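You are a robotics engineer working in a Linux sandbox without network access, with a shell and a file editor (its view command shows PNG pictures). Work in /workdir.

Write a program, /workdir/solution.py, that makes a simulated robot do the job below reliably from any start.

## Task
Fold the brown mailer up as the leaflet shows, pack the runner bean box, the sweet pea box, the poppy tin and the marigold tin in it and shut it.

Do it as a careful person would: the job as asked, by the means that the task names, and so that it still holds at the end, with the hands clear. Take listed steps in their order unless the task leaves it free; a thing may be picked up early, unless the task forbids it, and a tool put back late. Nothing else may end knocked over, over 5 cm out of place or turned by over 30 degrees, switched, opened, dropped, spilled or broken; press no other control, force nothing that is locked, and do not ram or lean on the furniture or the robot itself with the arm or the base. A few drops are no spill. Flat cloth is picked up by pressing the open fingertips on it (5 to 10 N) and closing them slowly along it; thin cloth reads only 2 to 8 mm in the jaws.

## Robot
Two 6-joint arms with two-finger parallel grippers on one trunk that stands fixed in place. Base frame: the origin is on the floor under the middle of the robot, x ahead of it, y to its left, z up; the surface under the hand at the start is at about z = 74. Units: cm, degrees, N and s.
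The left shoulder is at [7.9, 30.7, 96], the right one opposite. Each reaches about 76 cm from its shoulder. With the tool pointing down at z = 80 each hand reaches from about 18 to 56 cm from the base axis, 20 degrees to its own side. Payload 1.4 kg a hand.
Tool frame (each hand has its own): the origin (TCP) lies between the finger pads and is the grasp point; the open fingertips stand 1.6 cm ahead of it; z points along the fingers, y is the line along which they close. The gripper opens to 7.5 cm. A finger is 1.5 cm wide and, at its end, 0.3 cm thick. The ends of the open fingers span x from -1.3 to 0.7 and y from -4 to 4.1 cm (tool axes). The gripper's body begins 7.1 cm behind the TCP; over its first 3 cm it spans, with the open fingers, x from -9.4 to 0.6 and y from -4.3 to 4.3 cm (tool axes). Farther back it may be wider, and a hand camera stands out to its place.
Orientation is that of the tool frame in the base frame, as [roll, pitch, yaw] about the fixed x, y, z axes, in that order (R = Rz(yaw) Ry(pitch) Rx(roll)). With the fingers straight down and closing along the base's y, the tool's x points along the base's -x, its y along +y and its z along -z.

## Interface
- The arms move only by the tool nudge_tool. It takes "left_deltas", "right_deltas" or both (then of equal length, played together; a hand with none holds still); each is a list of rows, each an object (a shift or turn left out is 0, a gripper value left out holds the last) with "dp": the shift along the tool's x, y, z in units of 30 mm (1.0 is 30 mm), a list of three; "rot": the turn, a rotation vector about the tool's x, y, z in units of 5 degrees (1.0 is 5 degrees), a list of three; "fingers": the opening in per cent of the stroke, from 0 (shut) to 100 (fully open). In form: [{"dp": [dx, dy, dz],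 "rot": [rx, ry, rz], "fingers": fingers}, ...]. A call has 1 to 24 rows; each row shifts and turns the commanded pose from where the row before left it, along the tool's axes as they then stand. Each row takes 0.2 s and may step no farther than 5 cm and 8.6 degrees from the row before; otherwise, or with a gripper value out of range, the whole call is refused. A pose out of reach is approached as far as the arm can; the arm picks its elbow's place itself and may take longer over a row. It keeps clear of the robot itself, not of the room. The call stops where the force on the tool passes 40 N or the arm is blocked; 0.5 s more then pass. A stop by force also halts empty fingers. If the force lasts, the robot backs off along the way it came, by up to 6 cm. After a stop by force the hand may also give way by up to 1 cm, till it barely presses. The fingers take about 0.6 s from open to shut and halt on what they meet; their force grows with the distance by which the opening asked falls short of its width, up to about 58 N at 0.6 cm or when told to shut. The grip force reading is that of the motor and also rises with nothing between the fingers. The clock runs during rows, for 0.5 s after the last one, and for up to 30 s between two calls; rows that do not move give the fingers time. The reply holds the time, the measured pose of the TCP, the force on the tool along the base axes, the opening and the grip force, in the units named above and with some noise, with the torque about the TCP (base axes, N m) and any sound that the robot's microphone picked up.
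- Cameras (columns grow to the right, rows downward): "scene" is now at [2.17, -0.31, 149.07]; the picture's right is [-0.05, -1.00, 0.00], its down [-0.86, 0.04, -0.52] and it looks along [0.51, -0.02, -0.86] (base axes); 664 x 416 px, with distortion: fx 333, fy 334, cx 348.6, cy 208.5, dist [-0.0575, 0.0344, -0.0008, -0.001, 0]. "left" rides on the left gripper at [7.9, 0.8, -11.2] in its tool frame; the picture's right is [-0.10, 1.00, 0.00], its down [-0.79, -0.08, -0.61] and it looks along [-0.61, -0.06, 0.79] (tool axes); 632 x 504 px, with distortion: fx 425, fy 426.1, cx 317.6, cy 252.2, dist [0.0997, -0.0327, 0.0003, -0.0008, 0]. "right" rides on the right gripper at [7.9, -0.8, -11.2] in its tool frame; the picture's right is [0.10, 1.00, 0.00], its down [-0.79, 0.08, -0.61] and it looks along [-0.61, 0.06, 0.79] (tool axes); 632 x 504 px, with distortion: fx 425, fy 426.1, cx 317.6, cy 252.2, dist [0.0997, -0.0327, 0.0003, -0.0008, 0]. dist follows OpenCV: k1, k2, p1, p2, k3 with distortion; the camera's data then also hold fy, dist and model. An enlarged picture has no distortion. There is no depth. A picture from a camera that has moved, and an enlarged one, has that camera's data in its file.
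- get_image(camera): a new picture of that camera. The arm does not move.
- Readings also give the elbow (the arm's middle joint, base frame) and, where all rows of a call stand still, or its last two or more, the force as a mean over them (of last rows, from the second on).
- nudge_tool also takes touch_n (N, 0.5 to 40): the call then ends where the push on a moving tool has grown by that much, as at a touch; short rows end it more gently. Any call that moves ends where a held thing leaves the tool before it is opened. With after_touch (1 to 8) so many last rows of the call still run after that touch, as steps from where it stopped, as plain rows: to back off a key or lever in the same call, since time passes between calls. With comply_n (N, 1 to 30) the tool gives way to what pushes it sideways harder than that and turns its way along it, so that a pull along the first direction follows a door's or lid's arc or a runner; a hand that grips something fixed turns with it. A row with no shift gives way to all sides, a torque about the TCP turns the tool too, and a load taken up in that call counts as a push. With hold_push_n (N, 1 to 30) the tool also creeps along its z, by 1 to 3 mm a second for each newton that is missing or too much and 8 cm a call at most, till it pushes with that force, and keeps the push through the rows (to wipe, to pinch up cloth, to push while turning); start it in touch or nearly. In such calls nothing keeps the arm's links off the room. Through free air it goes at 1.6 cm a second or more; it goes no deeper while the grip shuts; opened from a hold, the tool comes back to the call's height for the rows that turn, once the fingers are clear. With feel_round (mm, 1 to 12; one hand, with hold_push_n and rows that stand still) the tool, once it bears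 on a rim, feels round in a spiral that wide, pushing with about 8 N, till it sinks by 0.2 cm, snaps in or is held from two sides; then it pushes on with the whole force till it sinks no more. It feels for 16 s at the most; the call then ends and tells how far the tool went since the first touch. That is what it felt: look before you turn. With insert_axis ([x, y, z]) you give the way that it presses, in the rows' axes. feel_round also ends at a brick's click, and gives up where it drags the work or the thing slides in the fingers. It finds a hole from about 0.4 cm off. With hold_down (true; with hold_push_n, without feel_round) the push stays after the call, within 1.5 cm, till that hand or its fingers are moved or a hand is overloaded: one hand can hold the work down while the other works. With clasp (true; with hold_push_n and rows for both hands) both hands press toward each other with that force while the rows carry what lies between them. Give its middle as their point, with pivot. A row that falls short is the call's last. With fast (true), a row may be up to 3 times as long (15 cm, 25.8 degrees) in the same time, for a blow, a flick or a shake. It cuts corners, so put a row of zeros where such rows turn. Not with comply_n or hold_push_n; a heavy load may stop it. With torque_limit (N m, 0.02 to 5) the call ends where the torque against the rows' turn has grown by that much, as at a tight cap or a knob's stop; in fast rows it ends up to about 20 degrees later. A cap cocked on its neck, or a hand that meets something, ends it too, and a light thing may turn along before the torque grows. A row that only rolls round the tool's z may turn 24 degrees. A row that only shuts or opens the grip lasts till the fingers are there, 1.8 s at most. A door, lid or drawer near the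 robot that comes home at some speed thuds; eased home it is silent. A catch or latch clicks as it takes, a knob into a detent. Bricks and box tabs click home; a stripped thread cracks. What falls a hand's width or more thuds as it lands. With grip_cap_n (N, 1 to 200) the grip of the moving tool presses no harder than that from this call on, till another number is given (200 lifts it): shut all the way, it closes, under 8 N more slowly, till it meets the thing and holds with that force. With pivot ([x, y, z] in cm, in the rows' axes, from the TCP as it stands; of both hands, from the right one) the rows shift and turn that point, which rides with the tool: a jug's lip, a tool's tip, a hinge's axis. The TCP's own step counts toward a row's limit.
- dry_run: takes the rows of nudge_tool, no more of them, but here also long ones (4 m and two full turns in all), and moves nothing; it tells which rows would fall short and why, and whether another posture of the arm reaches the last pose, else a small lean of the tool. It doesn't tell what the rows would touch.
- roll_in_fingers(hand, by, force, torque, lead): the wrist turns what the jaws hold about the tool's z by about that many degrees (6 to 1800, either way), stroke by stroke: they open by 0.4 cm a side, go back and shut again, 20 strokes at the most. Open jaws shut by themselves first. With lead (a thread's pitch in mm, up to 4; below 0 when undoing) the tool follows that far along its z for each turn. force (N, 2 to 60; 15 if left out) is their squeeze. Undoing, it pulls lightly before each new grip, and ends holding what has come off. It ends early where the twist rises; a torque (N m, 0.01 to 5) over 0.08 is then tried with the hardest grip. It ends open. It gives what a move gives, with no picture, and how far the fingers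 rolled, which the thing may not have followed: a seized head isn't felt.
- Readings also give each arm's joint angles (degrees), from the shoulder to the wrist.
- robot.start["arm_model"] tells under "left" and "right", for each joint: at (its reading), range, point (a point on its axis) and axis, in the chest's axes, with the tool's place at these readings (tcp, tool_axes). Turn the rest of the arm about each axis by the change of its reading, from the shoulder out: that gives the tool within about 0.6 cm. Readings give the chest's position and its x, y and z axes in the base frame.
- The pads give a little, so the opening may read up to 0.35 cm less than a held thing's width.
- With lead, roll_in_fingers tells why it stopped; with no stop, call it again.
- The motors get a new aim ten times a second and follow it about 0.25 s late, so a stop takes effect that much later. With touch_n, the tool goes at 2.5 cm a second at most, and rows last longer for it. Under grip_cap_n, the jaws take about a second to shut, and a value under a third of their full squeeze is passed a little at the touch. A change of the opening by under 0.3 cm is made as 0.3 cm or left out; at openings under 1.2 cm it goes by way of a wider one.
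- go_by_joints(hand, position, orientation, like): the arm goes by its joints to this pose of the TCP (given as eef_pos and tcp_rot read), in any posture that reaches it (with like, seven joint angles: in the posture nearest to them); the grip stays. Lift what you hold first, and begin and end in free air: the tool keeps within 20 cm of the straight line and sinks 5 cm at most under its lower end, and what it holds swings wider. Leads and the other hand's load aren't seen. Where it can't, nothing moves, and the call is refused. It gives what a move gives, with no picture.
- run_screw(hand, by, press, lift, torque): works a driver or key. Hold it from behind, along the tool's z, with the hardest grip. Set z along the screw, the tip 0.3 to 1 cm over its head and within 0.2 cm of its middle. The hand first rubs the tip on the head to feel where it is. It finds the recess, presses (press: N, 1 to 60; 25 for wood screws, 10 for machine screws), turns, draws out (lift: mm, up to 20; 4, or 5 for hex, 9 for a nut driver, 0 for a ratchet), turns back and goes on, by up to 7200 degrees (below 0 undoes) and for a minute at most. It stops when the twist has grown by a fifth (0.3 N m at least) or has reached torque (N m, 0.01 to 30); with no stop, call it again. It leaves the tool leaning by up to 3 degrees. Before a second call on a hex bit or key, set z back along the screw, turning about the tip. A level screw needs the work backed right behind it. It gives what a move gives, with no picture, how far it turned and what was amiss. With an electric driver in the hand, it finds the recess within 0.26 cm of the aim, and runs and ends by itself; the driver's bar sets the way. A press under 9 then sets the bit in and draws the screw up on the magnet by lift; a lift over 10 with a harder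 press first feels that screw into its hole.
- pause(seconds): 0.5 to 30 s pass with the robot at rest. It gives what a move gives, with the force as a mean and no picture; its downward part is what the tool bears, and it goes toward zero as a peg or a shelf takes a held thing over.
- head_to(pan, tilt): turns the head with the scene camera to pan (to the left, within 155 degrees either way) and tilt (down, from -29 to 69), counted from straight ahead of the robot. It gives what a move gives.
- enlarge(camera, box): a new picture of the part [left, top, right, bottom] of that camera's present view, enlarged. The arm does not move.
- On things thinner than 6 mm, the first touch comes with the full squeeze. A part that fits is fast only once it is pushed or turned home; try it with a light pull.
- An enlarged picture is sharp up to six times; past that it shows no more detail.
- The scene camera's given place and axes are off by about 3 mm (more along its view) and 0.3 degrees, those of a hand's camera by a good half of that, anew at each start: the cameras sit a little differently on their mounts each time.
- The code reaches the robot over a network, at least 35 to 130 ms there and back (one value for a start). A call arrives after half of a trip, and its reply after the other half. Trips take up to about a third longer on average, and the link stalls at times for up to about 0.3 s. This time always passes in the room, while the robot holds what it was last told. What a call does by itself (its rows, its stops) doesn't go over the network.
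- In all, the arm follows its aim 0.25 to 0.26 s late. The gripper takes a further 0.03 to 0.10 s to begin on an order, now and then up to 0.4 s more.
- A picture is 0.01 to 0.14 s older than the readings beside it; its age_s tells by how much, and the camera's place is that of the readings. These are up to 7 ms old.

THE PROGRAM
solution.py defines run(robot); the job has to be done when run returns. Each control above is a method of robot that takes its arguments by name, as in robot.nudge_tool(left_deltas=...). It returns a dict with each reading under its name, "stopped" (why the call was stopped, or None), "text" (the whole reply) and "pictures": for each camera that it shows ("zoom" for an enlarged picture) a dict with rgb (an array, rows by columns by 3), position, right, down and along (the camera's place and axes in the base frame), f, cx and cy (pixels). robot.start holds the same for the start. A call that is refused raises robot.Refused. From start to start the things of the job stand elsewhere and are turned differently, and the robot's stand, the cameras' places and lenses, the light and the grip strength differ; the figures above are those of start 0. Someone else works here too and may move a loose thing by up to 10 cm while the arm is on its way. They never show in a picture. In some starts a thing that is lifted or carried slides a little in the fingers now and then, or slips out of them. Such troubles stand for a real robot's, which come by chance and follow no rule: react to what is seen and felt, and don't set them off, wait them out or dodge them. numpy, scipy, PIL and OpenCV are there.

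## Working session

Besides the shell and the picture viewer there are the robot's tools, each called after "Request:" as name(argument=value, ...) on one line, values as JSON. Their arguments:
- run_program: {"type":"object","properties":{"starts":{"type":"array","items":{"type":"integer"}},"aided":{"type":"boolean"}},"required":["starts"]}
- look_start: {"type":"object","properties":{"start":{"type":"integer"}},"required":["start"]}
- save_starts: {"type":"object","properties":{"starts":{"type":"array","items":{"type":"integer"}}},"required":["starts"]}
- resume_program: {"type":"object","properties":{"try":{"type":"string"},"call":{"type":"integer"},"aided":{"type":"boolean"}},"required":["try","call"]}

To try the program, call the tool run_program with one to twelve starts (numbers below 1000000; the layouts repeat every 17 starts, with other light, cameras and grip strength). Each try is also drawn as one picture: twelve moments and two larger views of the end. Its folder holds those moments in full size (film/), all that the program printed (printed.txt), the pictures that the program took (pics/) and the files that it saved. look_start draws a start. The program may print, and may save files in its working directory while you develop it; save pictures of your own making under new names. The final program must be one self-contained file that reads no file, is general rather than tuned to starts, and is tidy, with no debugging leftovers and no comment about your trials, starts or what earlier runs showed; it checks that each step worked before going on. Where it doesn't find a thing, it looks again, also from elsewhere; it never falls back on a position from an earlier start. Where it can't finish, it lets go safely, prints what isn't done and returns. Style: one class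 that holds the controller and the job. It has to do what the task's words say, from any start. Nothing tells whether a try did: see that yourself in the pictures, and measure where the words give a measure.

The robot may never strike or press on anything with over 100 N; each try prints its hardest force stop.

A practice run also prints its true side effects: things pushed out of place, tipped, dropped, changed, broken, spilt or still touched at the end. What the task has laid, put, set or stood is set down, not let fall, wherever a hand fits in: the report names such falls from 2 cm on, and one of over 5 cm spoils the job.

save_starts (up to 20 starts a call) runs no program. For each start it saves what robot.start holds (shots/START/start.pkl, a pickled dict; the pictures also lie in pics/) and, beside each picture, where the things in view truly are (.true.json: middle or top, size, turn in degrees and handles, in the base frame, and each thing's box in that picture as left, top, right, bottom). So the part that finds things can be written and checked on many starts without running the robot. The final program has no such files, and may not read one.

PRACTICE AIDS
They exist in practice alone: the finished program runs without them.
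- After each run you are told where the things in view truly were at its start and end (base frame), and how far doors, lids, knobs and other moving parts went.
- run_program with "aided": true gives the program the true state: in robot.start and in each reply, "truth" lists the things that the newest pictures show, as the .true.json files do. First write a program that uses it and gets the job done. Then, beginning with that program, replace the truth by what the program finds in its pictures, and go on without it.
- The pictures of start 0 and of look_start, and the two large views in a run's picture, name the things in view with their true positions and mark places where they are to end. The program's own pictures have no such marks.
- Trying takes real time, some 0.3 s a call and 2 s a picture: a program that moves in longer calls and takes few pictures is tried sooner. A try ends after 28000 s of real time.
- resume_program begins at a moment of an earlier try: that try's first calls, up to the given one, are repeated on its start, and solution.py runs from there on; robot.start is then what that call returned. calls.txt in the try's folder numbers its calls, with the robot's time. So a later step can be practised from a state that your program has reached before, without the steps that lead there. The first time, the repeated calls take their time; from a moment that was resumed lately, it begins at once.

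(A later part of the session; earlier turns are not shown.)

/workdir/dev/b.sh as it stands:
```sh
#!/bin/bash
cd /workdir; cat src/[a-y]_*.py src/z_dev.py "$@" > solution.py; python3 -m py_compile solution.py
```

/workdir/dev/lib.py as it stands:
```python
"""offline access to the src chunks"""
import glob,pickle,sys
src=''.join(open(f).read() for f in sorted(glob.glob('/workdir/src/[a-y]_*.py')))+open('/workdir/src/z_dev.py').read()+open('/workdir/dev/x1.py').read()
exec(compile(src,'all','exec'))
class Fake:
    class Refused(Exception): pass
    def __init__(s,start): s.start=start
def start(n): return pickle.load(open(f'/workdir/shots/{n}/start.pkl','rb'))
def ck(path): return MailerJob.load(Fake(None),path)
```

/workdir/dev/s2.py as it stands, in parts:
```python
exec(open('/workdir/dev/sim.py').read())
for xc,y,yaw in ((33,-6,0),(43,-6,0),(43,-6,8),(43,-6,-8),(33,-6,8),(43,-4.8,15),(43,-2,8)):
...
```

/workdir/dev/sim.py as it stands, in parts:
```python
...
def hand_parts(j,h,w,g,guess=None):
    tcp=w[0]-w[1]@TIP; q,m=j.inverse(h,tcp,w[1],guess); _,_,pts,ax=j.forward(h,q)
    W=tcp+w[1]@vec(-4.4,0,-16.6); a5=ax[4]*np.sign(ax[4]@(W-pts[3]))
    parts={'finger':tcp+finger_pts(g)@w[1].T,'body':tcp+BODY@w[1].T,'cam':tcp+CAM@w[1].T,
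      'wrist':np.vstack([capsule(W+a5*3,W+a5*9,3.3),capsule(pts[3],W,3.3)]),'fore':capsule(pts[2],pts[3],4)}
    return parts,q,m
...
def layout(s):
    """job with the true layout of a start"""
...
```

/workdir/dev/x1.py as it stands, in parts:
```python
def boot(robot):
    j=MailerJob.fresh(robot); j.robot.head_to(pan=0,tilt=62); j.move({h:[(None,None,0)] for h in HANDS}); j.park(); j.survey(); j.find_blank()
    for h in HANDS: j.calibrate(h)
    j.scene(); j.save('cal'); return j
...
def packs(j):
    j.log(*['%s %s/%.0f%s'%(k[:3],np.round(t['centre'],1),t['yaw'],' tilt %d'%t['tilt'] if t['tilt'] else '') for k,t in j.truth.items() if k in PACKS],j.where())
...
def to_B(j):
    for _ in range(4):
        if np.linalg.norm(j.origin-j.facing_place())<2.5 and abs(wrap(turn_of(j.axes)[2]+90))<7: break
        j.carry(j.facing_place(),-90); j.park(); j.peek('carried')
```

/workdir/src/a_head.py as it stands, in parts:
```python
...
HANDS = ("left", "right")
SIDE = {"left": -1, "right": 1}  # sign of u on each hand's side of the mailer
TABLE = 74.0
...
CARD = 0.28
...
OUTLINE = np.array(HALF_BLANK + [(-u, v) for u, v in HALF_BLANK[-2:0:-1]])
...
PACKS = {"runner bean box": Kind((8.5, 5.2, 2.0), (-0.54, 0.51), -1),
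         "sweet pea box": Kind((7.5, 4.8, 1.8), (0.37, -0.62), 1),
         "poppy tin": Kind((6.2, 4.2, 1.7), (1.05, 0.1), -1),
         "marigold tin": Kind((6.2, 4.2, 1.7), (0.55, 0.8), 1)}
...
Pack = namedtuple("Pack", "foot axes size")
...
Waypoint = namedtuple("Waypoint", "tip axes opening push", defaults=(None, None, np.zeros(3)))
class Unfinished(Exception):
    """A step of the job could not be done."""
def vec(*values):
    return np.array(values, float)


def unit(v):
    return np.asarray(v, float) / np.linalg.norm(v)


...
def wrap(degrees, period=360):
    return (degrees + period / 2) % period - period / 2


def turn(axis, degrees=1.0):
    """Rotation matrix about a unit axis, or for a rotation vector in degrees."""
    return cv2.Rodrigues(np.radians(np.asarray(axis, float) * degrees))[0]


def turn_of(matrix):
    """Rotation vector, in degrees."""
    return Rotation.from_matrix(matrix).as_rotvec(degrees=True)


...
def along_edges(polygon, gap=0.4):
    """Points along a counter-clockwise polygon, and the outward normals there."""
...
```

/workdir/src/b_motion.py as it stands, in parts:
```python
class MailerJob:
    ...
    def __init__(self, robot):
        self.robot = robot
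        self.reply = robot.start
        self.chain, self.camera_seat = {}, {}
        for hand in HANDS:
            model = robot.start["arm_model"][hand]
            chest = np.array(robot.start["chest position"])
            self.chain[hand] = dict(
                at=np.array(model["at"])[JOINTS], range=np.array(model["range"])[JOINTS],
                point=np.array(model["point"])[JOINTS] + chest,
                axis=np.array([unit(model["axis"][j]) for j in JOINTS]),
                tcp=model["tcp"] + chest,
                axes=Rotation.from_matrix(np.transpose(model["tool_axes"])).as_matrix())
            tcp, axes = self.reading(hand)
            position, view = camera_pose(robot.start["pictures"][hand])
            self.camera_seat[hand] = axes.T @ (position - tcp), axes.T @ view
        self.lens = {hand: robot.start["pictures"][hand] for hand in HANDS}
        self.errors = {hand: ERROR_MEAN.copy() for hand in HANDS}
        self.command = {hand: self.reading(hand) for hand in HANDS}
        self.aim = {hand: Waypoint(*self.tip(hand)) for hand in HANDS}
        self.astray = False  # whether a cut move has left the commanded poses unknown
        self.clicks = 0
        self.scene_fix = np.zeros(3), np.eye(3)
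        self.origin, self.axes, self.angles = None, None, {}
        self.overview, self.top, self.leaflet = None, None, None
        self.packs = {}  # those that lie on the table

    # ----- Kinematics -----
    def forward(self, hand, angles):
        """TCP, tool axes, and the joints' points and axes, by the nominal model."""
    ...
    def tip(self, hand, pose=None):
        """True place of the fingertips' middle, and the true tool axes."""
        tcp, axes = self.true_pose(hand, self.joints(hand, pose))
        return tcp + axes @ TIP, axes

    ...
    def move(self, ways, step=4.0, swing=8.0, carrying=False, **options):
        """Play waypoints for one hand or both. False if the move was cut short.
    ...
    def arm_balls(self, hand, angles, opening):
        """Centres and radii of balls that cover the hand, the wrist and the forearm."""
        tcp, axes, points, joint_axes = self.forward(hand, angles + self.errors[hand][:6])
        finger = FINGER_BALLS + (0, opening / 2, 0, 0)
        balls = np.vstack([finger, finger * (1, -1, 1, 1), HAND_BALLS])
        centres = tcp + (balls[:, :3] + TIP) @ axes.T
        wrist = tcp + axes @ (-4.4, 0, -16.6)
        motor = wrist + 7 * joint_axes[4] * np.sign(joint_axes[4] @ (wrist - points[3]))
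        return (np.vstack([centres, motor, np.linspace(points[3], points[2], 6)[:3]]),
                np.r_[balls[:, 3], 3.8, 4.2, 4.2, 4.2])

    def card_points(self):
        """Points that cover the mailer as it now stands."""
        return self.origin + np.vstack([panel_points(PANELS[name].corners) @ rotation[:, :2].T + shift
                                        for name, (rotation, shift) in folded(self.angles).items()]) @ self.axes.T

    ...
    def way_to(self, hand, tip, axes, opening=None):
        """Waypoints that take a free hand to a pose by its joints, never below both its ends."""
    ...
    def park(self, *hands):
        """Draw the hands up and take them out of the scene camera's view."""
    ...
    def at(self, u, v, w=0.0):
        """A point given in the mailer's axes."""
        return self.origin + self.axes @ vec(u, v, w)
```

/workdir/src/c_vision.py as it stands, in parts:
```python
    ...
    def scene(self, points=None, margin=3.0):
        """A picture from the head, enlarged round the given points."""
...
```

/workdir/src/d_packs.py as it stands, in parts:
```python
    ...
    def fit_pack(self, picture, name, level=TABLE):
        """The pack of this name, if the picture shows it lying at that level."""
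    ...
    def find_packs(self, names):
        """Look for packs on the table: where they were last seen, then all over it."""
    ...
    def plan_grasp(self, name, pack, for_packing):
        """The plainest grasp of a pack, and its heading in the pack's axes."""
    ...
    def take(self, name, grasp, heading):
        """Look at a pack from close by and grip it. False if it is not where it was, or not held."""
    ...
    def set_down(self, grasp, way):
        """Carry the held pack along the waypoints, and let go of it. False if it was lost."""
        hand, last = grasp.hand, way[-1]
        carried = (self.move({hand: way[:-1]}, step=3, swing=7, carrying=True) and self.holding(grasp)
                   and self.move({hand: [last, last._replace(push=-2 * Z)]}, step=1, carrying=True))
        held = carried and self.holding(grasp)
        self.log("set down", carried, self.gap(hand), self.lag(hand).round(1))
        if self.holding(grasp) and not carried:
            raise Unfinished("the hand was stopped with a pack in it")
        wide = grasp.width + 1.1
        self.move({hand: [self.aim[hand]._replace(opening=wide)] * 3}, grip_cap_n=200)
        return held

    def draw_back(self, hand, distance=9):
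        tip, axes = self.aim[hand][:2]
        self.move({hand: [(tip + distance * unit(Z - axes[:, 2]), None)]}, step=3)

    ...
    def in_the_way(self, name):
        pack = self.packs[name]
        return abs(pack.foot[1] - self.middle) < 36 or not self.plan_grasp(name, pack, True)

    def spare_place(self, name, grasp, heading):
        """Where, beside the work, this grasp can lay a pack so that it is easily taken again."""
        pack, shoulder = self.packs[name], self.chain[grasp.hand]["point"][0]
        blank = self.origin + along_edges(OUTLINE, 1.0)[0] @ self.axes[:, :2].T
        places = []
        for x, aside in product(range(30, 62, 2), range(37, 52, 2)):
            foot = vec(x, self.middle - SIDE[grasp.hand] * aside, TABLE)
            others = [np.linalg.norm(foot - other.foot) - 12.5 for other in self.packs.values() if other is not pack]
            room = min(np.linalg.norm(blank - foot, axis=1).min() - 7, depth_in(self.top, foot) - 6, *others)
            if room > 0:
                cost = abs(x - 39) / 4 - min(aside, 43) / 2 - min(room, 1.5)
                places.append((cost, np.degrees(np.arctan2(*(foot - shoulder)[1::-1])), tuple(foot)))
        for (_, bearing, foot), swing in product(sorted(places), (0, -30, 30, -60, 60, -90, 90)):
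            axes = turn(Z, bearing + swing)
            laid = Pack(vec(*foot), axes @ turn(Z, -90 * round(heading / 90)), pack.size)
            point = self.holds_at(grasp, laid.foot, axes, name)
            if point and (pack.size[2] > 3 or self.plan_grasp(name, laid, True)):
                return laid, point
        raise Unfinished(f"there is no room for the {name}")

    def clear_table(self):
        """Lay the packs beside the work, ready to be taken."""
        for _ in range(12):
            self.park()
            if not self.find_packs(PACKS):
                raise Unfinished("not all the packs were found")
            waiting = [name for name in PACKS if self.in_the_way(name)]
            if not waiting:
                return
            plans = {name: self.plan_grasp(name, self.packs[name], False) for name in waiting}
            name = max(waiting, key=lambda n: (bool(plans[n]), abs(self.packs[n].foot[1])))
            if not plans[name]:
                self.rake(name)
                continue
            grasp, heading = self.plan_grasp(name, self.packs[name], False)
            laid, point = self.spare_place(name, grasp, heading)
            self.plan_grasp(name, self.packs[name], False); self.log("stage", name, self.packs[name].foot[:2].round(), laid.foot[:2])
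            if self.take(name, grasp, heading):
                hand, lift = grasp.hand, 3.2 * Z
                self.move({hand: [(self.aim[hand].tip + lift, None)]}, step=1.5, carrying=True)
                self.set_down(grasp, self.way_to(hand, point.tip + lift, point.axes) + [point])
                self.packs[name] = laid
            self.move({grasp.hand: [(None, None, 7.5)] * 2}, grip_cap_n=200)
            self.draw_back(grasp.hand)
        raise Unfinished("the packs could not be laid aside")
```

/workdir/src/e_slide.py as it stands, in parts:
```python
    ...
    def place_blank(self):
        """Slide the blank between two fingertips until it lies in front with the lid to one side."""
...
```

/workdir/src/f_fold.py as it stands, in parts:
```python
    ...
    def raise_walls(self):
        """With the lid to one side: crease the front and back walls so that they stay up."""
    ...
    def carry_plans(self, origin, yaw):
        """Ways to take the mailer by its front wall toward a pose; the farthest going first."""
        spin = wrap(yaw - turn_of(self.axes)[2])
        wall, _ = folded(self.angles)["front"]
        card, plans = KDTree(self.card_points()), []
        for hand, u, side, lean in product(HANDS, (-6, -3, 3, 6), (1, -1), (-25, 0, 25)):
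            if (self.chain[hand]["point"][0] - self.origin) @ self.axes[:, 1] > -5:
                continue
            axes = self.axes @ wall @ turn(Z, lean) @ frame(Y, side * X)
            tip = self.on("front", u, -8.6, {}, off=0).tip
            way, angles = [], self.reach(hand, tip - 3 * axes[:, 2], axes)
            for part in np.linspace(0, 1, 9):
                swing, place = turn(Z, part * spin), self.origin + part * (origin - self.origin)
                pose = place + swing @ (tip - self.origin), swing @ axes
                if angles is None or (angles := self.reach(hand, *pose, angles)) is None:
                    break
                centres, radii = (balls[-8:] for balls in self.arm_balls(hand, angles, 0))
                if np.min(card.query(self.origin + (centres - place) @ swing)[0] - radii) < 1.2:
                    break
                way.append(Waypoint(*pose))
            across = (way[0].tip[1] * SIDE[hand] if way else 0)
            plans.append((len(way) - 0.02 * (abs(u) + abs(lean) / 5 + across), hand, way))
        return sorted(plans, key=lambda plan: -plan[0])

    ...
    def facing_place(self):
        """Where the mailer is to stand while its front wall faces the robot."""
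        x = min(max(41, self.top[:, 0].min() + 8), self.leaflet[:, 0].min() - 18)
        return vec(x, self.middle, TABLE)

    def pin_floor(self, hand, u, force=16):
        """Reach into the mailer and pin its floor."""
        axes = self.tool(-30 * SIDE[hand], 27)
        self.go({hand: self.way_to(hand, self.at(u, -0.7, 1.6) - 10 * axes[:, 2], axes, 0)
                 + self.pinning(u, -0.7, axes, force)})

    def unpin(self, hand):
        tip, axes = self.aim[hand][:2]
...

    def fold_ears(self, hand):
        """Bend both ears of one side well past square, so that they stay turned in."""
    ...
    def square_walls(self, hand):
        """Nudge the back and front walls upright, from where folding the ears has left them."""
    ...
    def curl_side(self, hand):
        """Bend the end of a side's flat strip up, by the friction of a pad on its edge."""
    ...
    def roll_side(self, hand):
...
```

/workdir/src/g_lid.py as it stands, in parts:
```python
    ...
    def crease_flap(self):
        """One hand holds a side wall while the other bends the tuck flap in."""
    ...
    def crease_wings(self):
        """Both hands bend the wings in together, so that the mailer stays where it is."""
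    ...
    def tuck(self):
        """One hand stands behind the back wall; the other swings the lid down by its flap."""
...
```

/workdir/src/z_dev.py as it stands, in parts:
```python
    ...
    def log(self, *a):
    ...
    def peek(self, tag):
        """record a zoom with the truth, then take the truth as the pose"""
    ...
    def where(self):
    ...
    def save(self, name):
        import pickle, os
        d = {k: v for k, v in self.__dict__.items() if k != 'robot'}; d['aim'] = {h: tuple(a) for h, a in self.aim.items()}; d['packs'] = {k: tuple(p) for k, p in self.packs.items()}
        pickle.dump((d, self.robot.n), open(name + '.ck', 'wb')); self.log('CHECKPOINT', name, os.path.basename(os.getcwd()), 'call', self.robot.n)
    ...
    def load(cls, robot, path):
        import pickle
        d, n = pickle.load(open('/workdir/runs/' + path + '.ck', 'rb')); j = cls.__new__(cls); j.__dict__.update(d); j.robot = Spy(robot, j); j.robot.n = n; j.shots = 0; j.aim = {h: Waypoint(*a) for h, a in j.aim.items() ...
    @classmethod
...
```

```bash
cd /workdir && python3 - <<'EOF'
p='src/b_motion.py'; s=open(p).read()
old=s[s.index("        wrist = tcp + axes @ (-4.4, 0, -16.6)\n        motor"):s.index("    def card_points(self):")]
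new='''        motor = points[4] + 0.6 * (points[4] - tcp - axes @ (-4.4, 0, -16.6))
        return (np.vstack([centres, motor, (motor + points[3]) / 2, np.linspace(points[3], points[2], 6)[:3]]),
                np.r_[balls[:, 3], 4, 4.2, 4.2, 4.2, 4.2])

'''
s=s.replace(old,new).replace("tcp, axes, points, joint_axes = self.forward(hand, angles + self.errors[hand][:6])","tcp, axes, points, _ = self.forward(hand, angles + self.errors[hand][:6])")
open(p,'w').write(s)
p='src/f_fold.py'; s=open(p).read()
s=s.replace("balls[-8:]","balls[-9:]")
open(p,'w').write(s)
p='dev/sim.py'; s=open(p).read()
s=s.replace("a5=ax[4]*np.sign(ax[4]@(W-pts[3]))","a5=unit(pts[4]-W)")
open(p,'w').write(s)
EOF
cat > /tmp/t.py <<'EOF'
exec(open('/workdir/dev/sim.py').read())
import time
for s,x,y,yaw,lid in ((1,40.5,1.1,-1,0),(1,40.5,1.1,-1,21),(13,33,7,-175,0),(11,47,0,172,0),(6,41.5,2.2,-173,0),(6,41.5,2.2,-173,22)):
    j=layout(s); j.packs={}; j.origin=vec(x,y,TABLE); j.axes=turn(Z,yaw); j.angles={'front':87,'back':83,'lid':lid}
    out=[]
    for k in range(4):
        goal=j.facing_place(); t=time.time(); _,h,way=j.carry_plans(goal,-90)[0]
        if len(way)<2: out.append('stuck'); break
        part=(len(way)-1)/8; j.origin=j.origin+part*(goal-j.origin); j.axes=turn(Z,part*wrap(-90-turn_of(j.axes)[2]))@j.axes
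        out.append('%s %d -> %.0f'%(h[0],len(way),turn_of(j.axes)[2]))
        if part==1: break
    print(s,lid,out,round(time.time()-t,1))
EOF
python3 /tmp/t.py
```

```text
1 0 ['r 7 -> -68', 'l 9 -> -90'] 0.2
1 21 ['r 4 -> -34', 'r 7 -> -76', 'l 9 -> -90'] 0.1
13 0 ['l 8 -> -101', 'l 9 -> -90'] 0.2
11 0 ['l 7 -> -114', 'r 9 -> -90'] 0.2
6 0 ['l 7 -> -111', 'l 9 -> -90'] 0.2
6 22 ['l 4 -> -142', 'l 8 -> -96', 'r 9 -> -90'] 0.1
```

```bash
cd /workdir && git status >/dev/null 2>&1 || (git init -q . && printf 'runs/\nshots/\npics/\nstart0/\nck/\n__pycache__/\n*.pkl\n' > .gitignore); git add -A >/dev/null 2>&1; git commit -qm wip; git mv src/g_lid.py src/h_lid.py
cat > src/g_pack.py <<'EOF'

    # ----- Packing -----

    def spot_for(self, name):
        """How a pack is to lie in the mailer: on its own side, on top of what is there already."""
        kind = PACKS[name]
        below = [pack for other, pack in self.packed.items() if PACKS[other].side == kind.side]
        foot = self.at(3.3 * kind.side, 0.3, CARD + sum(pack.size[2] for pack in below))
        return Pack(foot, self.axes @ turn(Z, 90), vec(*kind.size))

    def put_in(self, name):
        """Carry a pack from the table over the mailer's rim, and set it down inside."""
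        grasp, heading = self.plan_grasp(name, self.packs[name], True)
        hand, spot = grasp.hand, self.spot_for(name)
        if self.take(name, grasp, heading):
            point = Waypoint(spot.foot + spot.axes @ grasp.tip, spot.axes @ grasp.axes)
            beside = self.at(18 * SIDE[hand], -1, 3.5)
            over = np.r_[point.tip[:2], TABLE + 8]
            del self.packs[name]
            self.move({hand: [(self.aim[hand].tip + 3.2 * Z, None)]}, step=1.5, carrying=True)
            self.set_down(grasp, self.way_to(hand, beside, point.axes) + [
                (np.r_[beside[:2], over[2]], None), (over, None), (point.tip + 1.5 * Z, None), point])
            self.move({hand: [(over, None)]}, step=1.5)
        self.move({hand: [(None, None, 7.5)] * 2}, grip_cap_n=200)
        self.draw_back(hand, 6)
        return spot

    def pack(self):
        for name in PACKS:
            for _ in range(4):
                self.clear_table()
                spot = self.put_in(name)
                self.park()
                self.peek("packed")
                seen = self.fit_pack(self.scene([spot.foot], 12), name, spot.foot[2])
                self.log("in", name, self.miss, seen and (self.axes.T @ (seen.foot - spot.foot)).round(1),
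                         self.axes.T @ (self.truth[name]["centre"] - spot.foot), self.truth[name]["yaw"], self.truth[name]["tilt"])
                if seen and np.linalg.norm(seen.foot - spot.foot) < 2:
                    self.packed[name] = seen
                    break
            else:
                raise Unfinished(f"the {name} could not be packed")
EOF
python3 - <<'EOF'
p='/workdir/src/d_packs.py'; s=open(p).read()
s=s.replace('''            if not self.find_packs(PACKS):
                raise Unfinished("not all the packs were found")
            waiting = [name for name in PACKS if self.in_the_way(name)]''','''            if not self.find_packs([name for name in PACKS if name not in self.packed]):
                raise Unfinished("not all the packs were found")
            waiting = [name for name in self.packs if self.in_the_way(name)]''')
s=s.replace("return abs(pack.foot[1] - self.middle) < 36 or not","return abs(pack.foot[1] - self.middle) < (22 if self.angles else 36) or not")
s=s.replace("blank = self.origin + along_edges(OUTLINE, 1.0)[0] @ self.axes[:, :2].T\n        places","blank = self.card_points()\n        places")
s=s.replace("wide = grasp.width + 1.1","wide = grasp.width + 0.8")
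open(p,'w').write(s)
p='/workdir/src/b_motion.py'; s=open(p).read()
s=s.replace("        self.packs = {}  # those that lie on the table\n","        self.packs, self.packed = {}, {}  # those on the table, and those in the mailer\n")
open(p,'w').write(s)
p='/workdir/src/z_dev.py'; s=open(p).read()
s=s.replace("d['packs'] = {k: tuple(p) for k, p in self.packs.items()}","d['packs'] = {k: tuple(p) for k, p in self.packs.items()}; d['packed'] = {k: tuple(p) for k, p in self.packed.items()}")
s=s.replace("j.packs = {k: Pack(*p) for k, p in d.get('packs', {}).items()};","j.packs = {k: Pack(*p) for k, p in d.get('packs', {}).items()}; j.packed = {k: Pack(*p) for k, p in d.get('packed', {}).items()};")
open(p,'w').write(s)
p='/workdir/src/h_lid.py'; s=open(p).read()
import re
s=re.sub(r" +self.snap\(.*\n","",s)
open(p,'w').write(s)
EOF
cat >> dev/x1.py <<'EOF'
def look(j,tag): j.park(); j.peek(tag)
def stages(j):
    def ears():
        for h,o in zip(HANDS[::-1],HANDS):
            j.pin_floor(o,2*SIDE[o]); j.fold_ears(h); j.unpin(o); look(j,'ears')
    def side1():
        j.pin_floor('left',1,18); j.square_walls('right'); j.curl_side('right'); j.roll_side('right'); j.unpin('left'); look(j,'side1')
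    def side2():
        j.pin_floor('right',-1,18); j.curl_side('left'); j.roll_side('left'); j.unpin('right'); look(j,'side2')
    return dict(clear=lambda:(j.clear_table(),packs(j)), A=lambda:(j.place_blank(),j.log('placed',j.origin,turn_of(j.axes)[2],j.where())),
        walls=lambda:(j.raise_walls(),look(j,'walls')), B=lambda:to_B(j), ears=ears, side1=side1, side2=side2, pack=j.pack,
        flap=lambda:(j.crease_flap(),look(j,'flap')), wings=lambda:(j.crease_wings(),look(j,'wings')), shut=lambda:(j.tuck(),look(j,'shut')))
def chain(j,after=None,until=None):
    S=stages(j); names=list(S)
    for n in names[names.index(after)+1 if after else 0:names.index(until)+1 if until else None]:
        S[n](); j.save(n)
EOF
cat > dev/e35.py <<'EOF'
@guarded
def run(robot):
    chain(boot(robot))
EOF
dev/b.sh dev/x1.py dev/e35.py
```

```text
bash: git: command not found
bash: git: command not found
bash: git: command not found
Traceback (most recent call last):
  File "<stdin>", line 18, in <module>
FileNotFoundError: [Errno 2] No such file or directory: '/workdir/src/h_lid.py'
```

Request:
run_program(starts=[6,13,11,1,3,9], aided=true)

```text
start 6: the program ran to its end; ended at 785 s after 409 calls; force stops 0; side effects: seed mailer lid is still touched; picture: runs/068_start6/film.png
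truly, at the start (base frame, cm): brown mailer middle [46.3, -3.5, 74.1], turned -104.0 degrees; runner bean box middle [61.3, 25.4, 75.0], turned -72.0 degrees; brown mailer inside top [46.7, -3.6, 74.3], turned -104.0 degrees; sweet pea box middle [38.4, 27.0, 74.9], turned -17.0 degrees; poppy tin middle [58.5, -40.3, 74.8], turned -125.0 degrees; marigold tin middle [50.7, -28.8, 74.8], turned -82.0 degrees; brown mailer left front ear middle [41.1, 10.4, 74.1], turned to -0.0 degrees (shut 90.0, open 0.0); brown mailer front wall middle [38.1, -1.4, 74.1], turned to 0.0 degrees (shut 90.0, open 0.0); brown mailer left outer wall middle [49.5, 9.1, 74.1], turned to -0.0 degrees (shut 90.0, open 0.0); brown mailer left wall top middle [50.3, 12.3, 74.1], turned to 0.0 degrees (shut 90.0, open 0.0); brown mailer left inner wall middle [51.1, 15.4, 74.1], turned to 0.0 degrees (shut 90.0, open 0.0); brown mailer right front ear middle [35.2, -13.3, 74.1], turned to -0.0 degrees (shut 90.0, open 0.0); brown mailer left back ear middle [57.5, 6.3, 74.1], turned to 0.0 degrees (shut 90.0, open 0.0); brown mailer back wall middle [54.6, -5.6, 74.1], turned to -0.0 degrees (shut 90.0, open 0.0); brown mailer right inner wall middle [41.6, -22.3, 74.1], turned to 0.0 degrees (shut 90.0, open 0.0); brown mailer right outer wall middle [43.2, -16.1, 74.1], turned to -0.0 degrees (shut 90.0, open 0.0)
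truly, at the end (base frame, cm): brown mailer middle [41.6, -5.5, 74.1], turned -100.0 degrees; runner bean box middle [42.0, -1.3, 75.3], turned -15.0 degrees; brown mailer inside top [42.0, -5.5, 74.3], turned -100.0 degrees; sweet pea box middle [39.8, -7.7, 75.2], turned -17.0 degrees; poppy tin middle [41.6, -1.5, 77.1], turned 166.0 degrees; marigold tin middle [40.4, -7.9, 76.9], turned 165.0 degrees; brown mailer back wall middle [47.4, -6.5, 77.1], turned to 85.7 degrees (shut 90.0, open 0.0); brown mailer right back ear middle [43.2, -15.8, 77.1], turned to 86.4 degrees (shut 90.0, open 0.0); brown mailer tuck flap middle [47.0, -6.4, 93.1], turned to 33.2 degrees (shut 90.0, open 0.0); brown mailer right lid wing middle [44.4, -14.6, 85.6], turned to 103.2 degrees (shut 90.0, open 0.0); brown mailer lid middle [47.9, -6.6, 85.4], turned to 0.7 degrees (shut 90.0, open 0.0); brown mailer right outer wall middle [39.3, -18.3, 74.2], turned to 0.1 degrees (shut 90.0, open 0.0); brown mailer right front ear middle [36.6, -14.4, 77.1], turned to 91.3 degrees (shut 90.0, open 0.0); brown mailer right wall top middle [38.8, -21.4, 74.2], turned to -1.1 degrees (shut 90.0, open 0.0); brown mailer front wall middle [35.8, -4.4, 77.0], turned to 85.2 degrees (shut 90.0, open 0.0); brown mailer right inner wall middle [38.2, -24.6, 74.4], turned to 5.8 degrees (shut 90.0, open 0.0)
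truly, parts that move: brown mailer left front ear turns from 90 (shut) to 0 (open) degrees: -0 at the start, -24.9 to 162.5 on the way, 78.9 at the end; brown mailer front wall turns from 90 (shut) to 0 (open) degrees: 0 at the start, 0 to 146.9 on the way, 85.2 at the end; brown mailer left outer wall turns from 90 (shut) to 0 (open) degrees: -0 at the start, -0 to 90.9 on the way, 18.6 at the end; brown mailer left wall top turns from 90 (shut) to 0 (open) degrees: 0 at the start, 0 to 73.5 on the way, 37.9 at the end; brown mailer left inner wall turns from 90 (shut) to 0 (open) degrees: 0 at the start, -0.1 to 112.2 on the way, 64.3 at the end; brown mailer right front ear turns from 90 (shut) to 0 (open) degrees: -0 at the start, -25.1 to 159.8 on the way, 91.3 at the end; brown mailer left back ear turns from 90 (shut) to 0 (open) degrees: 0 at the start, -0.8 to 156.3 on the way, 75.9 at the end; brown mailer back wall turns from 90 (shut) to 0 (open) degrees: -0 at the start, -0 to 141.6 on the way, 85.7 at the end
FAILED Unfinished('a move was cut short')

start 13: the program ran to its end; ended at 290 s after 166 calls; force stops 1, the hardest at 40 N; side effects: seed mailer is still touched; picture: runs/068_start13/film.png
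truly, at the start (base frame, cm): brown mailer middle [27.0, 11.5, 74.1], turned -123.0 degrees; runner bean box middle [42.6, 44.3, 75.0], turned -136.0 degrees; brown mailer inside top [27.3, 11.3, 74.3], turned -123.0 degrees; sweet pea box middle [31.2, 42.4, 74.9], turned -174.0 degrees; poppy tin middle [41.3, -24.1, 74.8], turned -62.0 degrees; marigold tin middle [23.2, -31.4, 74.8], turned -159.0 degrees; brown mailer right back ear middle [27.4, -3.3, 74.1], turned to 0.0 degrees (shut 90.0, open 0.0); brown mailer right outer wall middle [19.9, 0.6, 74.1], turned to -0.0 degrees (shut 90.0, open 0.0); brown mailer right lid wing middle [35.2, -7.1, 74.1], turned to 0.0 degrees (shut 90.0, open 0.0); brown mailer right wall top middle [18.1, -2.1, 74.1], turned to 0.0 degrees (shut 90.0, open 0.0); brown mailer right inner wall middle [16.4, -4.8, 74.1], turned to 0.0 degrees (shut 90.0, open 0.0); brown mailer back wall middle [34.2, 6.8, 74.1], turned to -0.0 degrees (shut 90.0, open 0.0); brown mailer left front ear middle [26.6, 26.4, 74.1], turned to -0.0 degrees (shut 90.0, open 0.0); brown mailer lid middle [41.2, 2.3, 74.1], turned to -0.0 degrees (shut 90.0, open 0.0); brown mailer left outer wall middle [34.1, 22.4, 74.1], turned to -0.0 degrees (shut 90.0, open 0.0); brown mailer left wall top middle [35.8, 25.1, 74.1], turned to 0.0 degrees (shut 90.0, open 0.0)
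truly, at the end (base frame, cm): brown mailer middle [38.5, 2.4, 74.4], turned -94.0 degrees; runner bean box middle [42.6, 44.3, 75.0], turned -136.0 degrees; brown mailer inside top [38.9, 2.4, 74.5], turned -94.0 degrees; sweet pea box middle [34.2, 54.9, 74.9], turned -139.0 degrees; poppy tin middle [51.4, -39.0, 74.8], turned -12.0 degrees; marigold tin middle [37.8, -43.1, 74.8], turned -143.0 degrees; brown mailer front wall middle [32.2, 2.8, 77.4], turned to 73.8 degrees (shut 90.0, open 0.0); brown mailer right back ear middle [46.0, -10.4, 74.4], turned to 1.0 degrees (shut 90.0, open 0.0); brown mailer right inner wall middle [37.1, -17.0, 74.4], turned to 0.2 degrees (shut 90.0, open 0.0); brown mailer right wall top middle [37.4, -13.8, 74.4], turned to 0.4 degrees (shut 90.0, open 0.0); brown mailer right outer wall middle [37.6, -10.6, 74.4], turned to 0.1 degrees (shut 90.0, open 0.0); brown mailer left front ear middle [33.1, 15.0, 77.3], turned to -0.9 degrees (shut 90.0, open 0.0); brown mailer left outer wall middle [39.5, 15.3, 74.4], turned to 0.8 degrees (shut 90.0, open 0.0); brown mailer right lid wing middle [54.7, -9.9, 75.0], turned to 0.4 degrees (shut 90.0, open 0.0); brown mailer back wall middle [47.1, 1.8, 74.4], turned to 6.7 degrees (shut 90.0, open 0.0); brown mailer left wall top middle [39.7, 18.6, 74.5], turned to -0.1 degrees (shut 90.0, open 0.0)
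truly, parts that move: brown mailer right back ear turns from 90 (shut) to 0 (open) degrees: 0 at the start, 0 to 1.1 on the way, 1 at the end; brown mailer right outer wall turns from 90 (shut) to 0 (open) degrees: -0 at the start, -0 to 0.6 on the way, 0.1 at the end; brown mailer right lid wing turns from 90 (shut) to 0 (open) degrees: 0 at the start, 0 to 0.4 on the way, 0.4 at the end; brown mailer right wall top turns from 90 (shut) to 0 (open) degrees: 0 at the start, 0 to 0.4 on the way, 0.4 at the end; brown mailer right inner wall turns from 90 (shut) to 0 (open) degrees: 0 at the start, 0 to 0.2 on the way, 0.2 at the end; brown mailer back wall turns from 90 (shut) to 0 (open) degrees: -0 at the start, -0 to 22.1 on the way, 6.7 at the end; brown mailer left front ear turns from 90 (shut) to 0 (open) degrees: -0 at the start, -9.9 to 0.1 on the way, -0.9 at the end; brown mailer lid turns from 90 (shut) to 0 (open) degrees: -0 at the start, -0.7 to 0.2 on the way, -0.7 at the end
FAILED Unfinished('a move was cut short')

start 11: the program ran to its end; ended at 171 s after 111 calls; force stops 1, the hardest at 40 N; side effects: seed mailer back is still touched; seed mailer right inner is still touched; picture: runs/068_start11/film.png
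truly, at the start (base frame, cm): brown mailer middle [55.2, -15.1, 74.1], turned 109.0 degrees; brown mailer inside top [54.8, -15.3, 74.3], turned 109.0 degrees; sweet pea box middle [40.6, 11.4, 74.9], turned 163.0 degrees; poppy tin middle [64.3, -47.7, 74.8], turned 128.0 degrees; marigold tin middle [50.9, -40.0, 74.8], turned -94.0 degrees; brown mailer right lid wing middle [35.4, -10.3, 74.1], turned to 0.0 degrees (shut 90.0, open 0.0); brown mailer right back ear middle [43.2, -6.3, 74.1], turned to 0.0 degrees (shut 90.0, open 0.0); brown mailer right inner wall middle [48.8, 3.2, 74.1], turned to 0.0 degrees (shut 90.0, open 0.0); brown mailer right wall top middle [49.8, 0.2, 74.1], turned to 0.0 degrees (shut 90.0, open 0.0); brown mailer right outer wall middle [50.9, -2.9, 74.1], turned to -0.0 degrees (shut 90.0, open 0.0); brown mailer lid middle [39.1, -20.7, 74.1], turned to -0.0 degrees (shut 90.0, open 0.0); brown mailer tuck flap middle [31.6, -23.3, 74.1], turned to -0.0 degrees (shut 90.0, open 0.0); brown mailer back wall middle [47.1, -17.9, 74.1], turned to -0.0 degrees (shut 90.0, open 0.0); brown mailer right front ear middle [59.1, -0.8, 74.1], turned to -0.0 degrees (shut 90.0, open 0.0); brown mailer left lid wing middle [42.7, -31.2, 74.1], turned to 0.0 degrees (shut 90.0, open 0.0); brown mailer left back ear middle [51.2, -29.5, 74.1], turned to 0.0 degrees (shut 90.0, open 0.0)
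truly, at the end (base frame, cm): brown mailer middle [48.4, 1.3, 74.2], turned 171.0 degrees; runner bean box middle [53.7, 38.5, 75.0], turned 2.0 degrees; brown mailer inside top [48.4, 0.9, 74.4], turned 171.0 degrees; sweet pea box middle [39.5, 39.2, 74.9], turned -164.0 degrees; poppy tin middle [64.3, -47.7, 74.8], turned 128.0 degrees; marigold tin middle [50.9, -40.0, 74.8], turned -94.0 degrees; brown mailer right inner wall middle [29.3, 4.2, 73.6], turned to -2.1 degrees (shut 90.0, open 0.0); brown mailer right wall top middle [32.4, 3.7, 74.1], turned to -6.3 degrees (shut 90.0, open 0.0); brown mailer back wall middle [47.1, -7.1, 74.6], turned to 8.6 degrees (shut 90.0, open 0.0); brown mailer right outer wall middle [35.6, 3.3, 74.2], turned to -1.2 degrees (shut 90.0, open 0.0); brown mailer right back ear middle [35.1, -5.1, 74.6], turned to 0.1 degrees (shut 90.0, open 0.0); brown mailer lid middle [45.9, -15.3, 75.8], turned to 0.0 degrees (shut 90.0, open 0.0); brown mailer right front ear middle [37.6, 11.5, 74.4], turned to -0.0 degrees (shut 90.0, open 0.0); brown mailer right lid wing middle [35.0, -13.7, 75.9], turned to 1.0 degrees (shut 90.0, open 0.0); brown mailer tuck flap middle [44.7, -23.2, 76.9], turned to 0.1 degrees (shut 90.0, open 0.0); brown mailer left back ear middle [59.3, -8.8, 74.5], turned to 0.3 degrees (shut 90.0, open 0.0)
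truly, parts that move: brown mailer right lid wing turns from 90 (shut) to 0 (open) degrees: 0 at the start, 0 to 1 on the way, 1 at the end; brown mailer right back ear turns from 90 (shut) to 0 (open) degrees: 0 at the start, 0 to 0.1 on the way, 0.1 at the end; brown mailer right inner wall turns from 90 (shut) to 0 (open) degrees: 0 at the start, -2.1 to 0 on the way, -2.1 at the end; brown mailer right wall top turns from 90 (shut) to 0 (open) degrees: 0 at the start, -6.3 to 0 on the way, -6.3 at the end; brown mailer right outer wall turns from 90 (shut) to 0 (open) degrees: -0 at the start, -1.2 to 2.5 on the way, -1.2 at the end; brown mailer lid turns from 90 (shut) to 0 (open) degrees: -0 at the start, -0.1 to 0.2 on the way, 0 at the end; brown mailer tuck flap turns from 90 (shut) to 0 (open) degrees: -0 at the start, -0 to 0.1 on the way, 0.1 at the end; brown mailer back wall turns from 90 (shut) to 0 (open) degrees: -0 at the start, -0 to 21.9 on the way, 8.6 at the end
FAILED Unfinished('a move was cut short')

start 1: the program ran to its end; ended at 249 s after 142 calls; force stops 0; side effects: seed mailer back is still touched; picture: runs/068_start1/film.png
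truly, at the start (base frame, cm): brown mailer middle [47.0, 2.0, 74.1], turned 14.0 degrees; runner bean box middle [57.6, 47.5, 75.0], turned 133.0 degrees; brown mailer inside top [46.9, 2.4, 74.3], turned 14.0 degrees; sweet pea box middle [44.0, 52.1, 74.9], turned -102.0 degrees; poppy tin middle [45.6, -21.2, 74.8], turned 118.0 degrees; marigold tin middle [64.3, -13.4, 74.8], turned -31.0 degrees; brown mailer left lid wing middle [32.2, 16.0, 74.1], turned to 0.0 degrees (shut 90.0, open 0.0); brown mailer left back ear middle [33.1, 7.3, 74.1], turned to 0.0 degrees (shut 90.0, open 0.0); brown mailer lid middle [43.0, 18.5, 74.1], turned to -0.0 degrees (shut 90.0, open 0.0); brown mailer tuck flap middle [41.1, 26.3, 74.1], turned to -0.0 degrees (shut 90.0, open 0.0); brown mailer back wall middle [45.0, 10.3, 74.1], turned to -0.0 degrees (shut 90.0, open 0.0); brown mailer left outer wall middle [34.3, -1.0, 74.1], turned to -0.0 degrees (shut 90.0, open 0.0); brown mailer left wall top middle [31.2, -1.8, 74.1], turned to -0.0 degrees (shut 90.0, open 0.0); brown mailer left inner wall middle [28.1, -2.5, 74.1], turned to -0.0 degrees (shut 90.0, open 0.0); brown mailer right lid wing middle [53.8, 21.1, 74.1], turned to 0.0 degrees (shut 90.0, open 0.0); brown mailer left front ear middle [37.1, -9.0, 74.1], turned to -0.0 degrees (shut 90.0, open 0.0)
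truly, at the end (base frame, cm): brown mailer middle [42.9, 0.8, 75.6], turned 15.0 degrees; runner bean box middle [57.6, 47.5, 75.0], turned 133.0 degrees; brown mailer inside top [42.8, 1.2, 75.6], turned 15.0 degrees; poppy tin middle [38.0, -39.0, 74.8], turned 164.0 degrees; marigold tin middle [51.8, -38.8, 74.8], turned -11.0 degrees; brown mailer left inner wall middle [24.1, -4.2, 76.0], turned to 0.0 degrees (shut 90.0, open 0.0); brown mailer back wall middle [40.7, 8.9, 74.1], turned to 14.5 degrees (shut 90.0, open 0.0); brown mailer left wall top middle [27.2, -3.4, 75.8], turned to 0.0 degrees (shut 90.0, open 0.0); brown mailer left outer wall middle [30.3, -2.6, 75.7], turned to 2.5 degrees (shut 90.0, open 0.0); brown mailer lid middle [38.5, 16.9, 74.2], turned to 0.3 degrees (shut 90.0, open 0.0); brown mailer left back ear middle [28.9, 5.5, 74.2], turned to 0.1 degrees (shut 90.0, open 0.0); brown mailer left front ear middle [33.2, -10.3, 77.7], turned to 0.0 degrees (shut 90.0, open 0.0); brown mailer left lid wing middle [27.8, 14.1, 74.2], turned to 0.1 degrees (shut 90.0, open 0.0); brown mailer right back ear middle [52.5, 11.9, 74.2], turned to 0.2 degrees (shut 90.0, open 0.0); brown mailer tuck flap middle [36.4, 24.7, 74.2], turned to 0.0 degrees (shut 90.0, open 0.0); brown mailer right lid wing middle [49.2, 19.9, 74.2], turned to 0.1 degrees (shut 90.0, open 0.0)
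truly, parts that move: brown mailer left lid wing turns from 90 (shut) to 0 (open) degrees: 0 at the start, 0 to 0.1 on the way, 0.1 at the end; brown mailer left back ear turns from 90 (shut) to 0 (open) degrees: 0 at the start, 0 to 0.1 on the way, 0.1 at the end; brown mailer lid turns from 90 (shut) to 0 (open) degrees: -0 at the start, -0 to 0.3 on the way, 0.3 at the end; brown mailer tuck flap turns from 90 (shut) to 0 (open) degrees: -0 at the start, -0 to -0 on the way, 0 at the end; brown mailer back wall turns from 90 (shut) to 0 (open) degrees: -0 at the start, -0 to 20.6 on the way, 14.5 at the end; brown mailer left outer wall turns from 90 (shut) to 0 (open) degrees: -0 at the start, -0 to 3 on the way, 2.5 at the end; brown mailer left wall top turns from 90 (shut) to 0 (open) degrees: -0 at the start, -0 to -0 on the way, 0 at the end; brown mailer left inner wall turns from 90 (shut) to 0 (open) degrees: -0 at the start, -0 to -0 on the way, 0 at the end
FAILED Unfinished('a move was cut short')

start 3: the program ran to its end; ended at 210 s after 135 calls; force stops 1, the hardest at 40 N; side effects: seed mailer back is still touched; picture: runs/068_start3/film.png
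truly, at the start (base frame, cm): brown mailer middle [42.8, -4.8, 74.1], turned 15.0 degrees; runner bean box middle [44.5, 31.6, 75.0], turned -125.0 degrees; brown mailer inside top [42.7, -4.4, 74.3], turned 15.0 degrees; sweet pea box middle [24.1, 35.1, 74.9], turned -125.0 degrees; poppy tin middle [36.2, -25.3, 74.8], turned 72.0 degrees; marigold tin middle [29.0, -36.9, 74.8], turned 46.0 degrees; brown mailer left lid wing middle [27.8, 8.9, 74.1], turned to 0.0 degrees (shut 90.0, open 0.0); brown mailer lid middle [38.5, 11.6, 74.1], turned to -0.0 degrees (shut 90.0, open 0.0); brown mailer tuck flap middle [36.5, 19.4, 74.1], turned to -0.0 degrees (shut 90.0, open 0.0); brown mailer left front ear middle [33.1, -16.0, 74.1], turned to -0.0 degrees (shut 90.0, open 0.0); brown mailer left wall top middle [27.1, -8.9, 74.1], turned to 0.0 degrees (shut 90.0, open 0.0); brown mailer left outer wall middle [30.2, -8.1, 74.1], turned to -0.0 degrees (shut 90.0, open 0.0); brown mailer left inner wall middle [24.0, -9.7, 74.1], turned to 0.0 degrees (shut 90.0, open 0.0); brown mailer left back ear middle [28.8, 0.2, 74.1], turned to 0.0 degrees (shut 90.0, open 0.0); brown mailer back wall middle [40.6, 3.5, 74.1], turned to -0.0 degrees (shut 90.0, open 0.0); brown mailer right lid wing middle [49.2, 14.5, 74.1], turned to 0.0 degrees (shut 90.0, open 0.0)
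truly, at the end (base frame, cm): brown mailer middle [40.5, -2.6, 76.0], turned 3.0 degrees; runner bean box middle [50.0, 52.2, 75.0], turned -153.0 degrees; brown mailer inside top [40.5, -2.2, 76.1], turned 3.0 degrees; sweet pea box middle [38.4, 44.4, 74.9], turned 145.0 degrees; marigold tin middle [38.0, -47.3, 74.8], turned -29.0 degrees; brown mailer back wall middle [40.1, 5.6, 74.2], turned to 19.5 degrees (shut 90.0, open 0.0); brown mailer lid middle [39.7, 14.0, 74.2], turned to 0.3 degrees (shut 90.0, open 0.0); brown mailer left back ear middle [27.9, 4.9, 74.2], turned to 0.0 degrees (shut 90.0, open 0.0); brown mailer left front ear middle [28.6, -11.1, 78.9], turned to 0.1 degrees (shut 90.0, open 0.0); brown mailer left wall top middle [24.3, -3.2, 76.4], turned to 0.0 degrees (shut 90.0, open 0.0); brown mailer left outer wall middle [27.5, -3.1, 76.2], turned to 3.1 degrees (shut 90.0, open 0.0); brown mailer left lid wing middle [28.7, 13.6, 74.2], turned to 0.1 degrees (shut 90.0, open 0.0); brown mailer left inner wall middle [21.1, -3.3, 76.5], turned to 0.0 degrees (shut 90.0, open 0.0); brown mailer right back ear middle [52.3, 6.0, 74.2], turned to 0.4 degrees (shut 90.0, open 0.0); brown mailer tuck flap middle [39.4, 22.0, 74.2], turned to 0.0 degrees (shut 90.0, open 0.0); brown mailer right lid wing middle [50.8, 14.6, 74.2], turned to 0.1 degrees (shut 90.0, open 0.0)
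truly, parts that move: brown mailer left lid wing turns from 90 (shut) to 0 (open) degrees: 0 at the start, 0 to 0.1 on the way, 0.1 at the end; brown mailer lid turns from 90 (shut) to 0 (open) degrees: -0 at the start, -0 to 0.3 on the way, 0.3 at the end; brown mailer tuck flap turns from 90 (shut) to 0 (open) degrees: -0 at the start, -0 to -0 on the way, 0 at the end; brown mailer left front ear turns from 90 (shut) to 0 (open) degrees: -0 at the start, -0 to 0.1 on the way, 0.1 at the end; brown mailer left wall top turns from 90 (shut) to 0 (open) degrees: 0 at the start, 0 to 0 on the way, 0 at the end; brown mailer left outer wall turns from 90 (shut) to 0 (open) degrees: -0 at the start, -0 to 3.1 on the way, 3.1 at the end; brown mailer left inner wall turns from 90 (shut) to 0 (open) degrees: 0 at the start, 0 to 0 on the way, 0 at the end; brown mailer left back ear turns from 90 (shut) to 0 (open) degrees: 0 at the start, 0 to 0 on the way, 0 at the end
FAILED Unfinished('a move was cut short')

start 9: the program ran to its end; ended at 321 s after 180 calls; force stops 0; side effects: none; picture: runs/068_start9/film.png
truly, at the start (base frame, cm): brown mailer middle [31.3, -0.2, 74.1], turned -99.0 degrees; runner bean box middle [32.8, 36.5, 75.0], turned 43.0 degrees; brown mailer inside top [31.7, -0.3, 74.3], turned -99.0 degrees; sweet pea box middle [48.8, 18.0, 74.9], turned -130.0 degrees; poppy tin middle [40.0, -32.6, 74.8], turned -169.0 degrees; marigold tin middle [39.7, -22.1, 74.8], turned -69.0 degrees; brown mailer right back ear middle [37.6, -13.7, 74.1], turned to 0.0 degrees (shut 90.0, open 0.0); brown mailer right wall top middle [28.6, -16.3, 74.1], turned to 0.0 degrees (shut 90.0, open 0.0); brown mailer right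 outer wall middle [29.1, -13.1, 74.1], turned to -0.0 degrees (shut 90.0, open 0.0); brown mailer right inner wall middle [28.1, -19.4, 74.1], turned to 0.0 degrees (shut 90.0, open 0.0); brown mailer right lid wing middle [46.3, -14.0, 74.1], turned to 0.0 degrees (shut 90.0, open 0.0); brown mailer back wall middle [39.7, -1.7, 74.1], turned to -0.0 degrees (shut 90.0, open 0.0); brown mailer right front ear middle [21.0, -10.9, 74.1], turned to -0.0 degrees (shut 90.0, open 0.0); brown mailer lid middle [48.0, -3.0, 74.1], turned to -0.0 degrees (shut 90.0, open 0.0); brown mailer front wall middle [22.9, 1.2, 74.1], turned to 0.0 degrees (shut 90.0, open 0.0); brown mailer tuck flap middle [55.9, -4.4, 74.1], turned to -0.0 degrees (shut 90.0, open 0.0)
truly, at the end (base frame, cm): brown mailer middle [35.9, -12.8, 75.0], turned -176.0 degrees; runner bean box middle [32.8, 36.5, 75.0], turned 43.0 degrees; brown mailer inside top [36.0, -13.3, 75.1], turned -176.0 degrees; sweet pea box middle [39.9, 50.0, 74.9], turned -149.0 degrees; poppy tin middle [37.2, -51.6, 74.8], turned 146.0 degrees; marigold tin middle [49.4, -44.0, 74.8], turned -18.0 degrees; brown mailer front wall middle [35.4, -5.4, 78.0], turned to 41.0 degrees (shut 90.0, open 0.0); brown mailer right front ear middle [23.2, -6.3, 77.9], turned to 0.0 degrees (shut 90.0, open 0.0); brown mailer left front ear middle [47.7, -4.7, 77.9], turned to 0.2 degrees (shut 90.0, open 0.0); brown mailer right outer wall middle [23.0, -13.7, 75.0], turned to 0.3 degrees (shut 90.0, open 0.0); brown mailer left outer wall middle [48.9, -12.0, 75.0], turned to 0.1 degrees (shut 90.0, open 0.0); brown mailer right wall top middle [19.7, -13.9, 75.0], turned to -0.5 degrees (shut 90.0, open 0.0); brown mailer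 left wall top middle [52.1, -11.8, 75.0], turned to 0.1 degrees (shut 90.0, open 0.0); brown mailer back wall middle [36.5, -21.3, 74.2], turned to 8.4 degrees (shut 90.0, open 0.0); brown mailer right inner wall middle [16.6, -14.1, 75.0], turned to -0.9 degrees (shut 90.0, open 0.0); brown mailer left inner wall middle [55.3, -11.6, 75.0], turned to 0.0 degrees (shut 90.0, open 0.0)
truly, parts that move: brown mailer right back ear turns from 90 (shut) to 0 (open) degrees: 0 at the start, 0 to 0.5 on the way, 0.5 at the end; brown mailer right wall top turns from 90 (shut) to 0 (open) degrees: 0 at the start, -0.5 to 0 on the way, -0.5 at the end; brown mailer right outer wall turns from 90 (shut) to 0 (open) degrees: -0 at the start, -0 to 0.8 on the way, 0.3 at the end; brown mailer right inner wall turns from 90 (shut) to 0 (open) degrees: 0 at the start, -0.9 to 0 on the way, -0.9 at the end; brown mailer right lid wing turns from 90 (shut) to 0 (open) degrees: 0 at the start, 0 to 0 on the way, 0 at the end; brown mailer back wall turns from 90 (shut) to 0 (open) degrees: -0 at the start, -0 to 21.6 on the way, 8.4 at the end; brown mailer right front ear turns from 90 (shut) to 0 (open) degrees: -0 at the start, -0 to -0 on the way, 0 at the end; brown mailer lid turns from 90 (shut) to 0 (open) degrees: -0 at the start, -0 to 0.5 on the way, 0.1 at the end
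FAILED Unfinished('a move was cut short')
```

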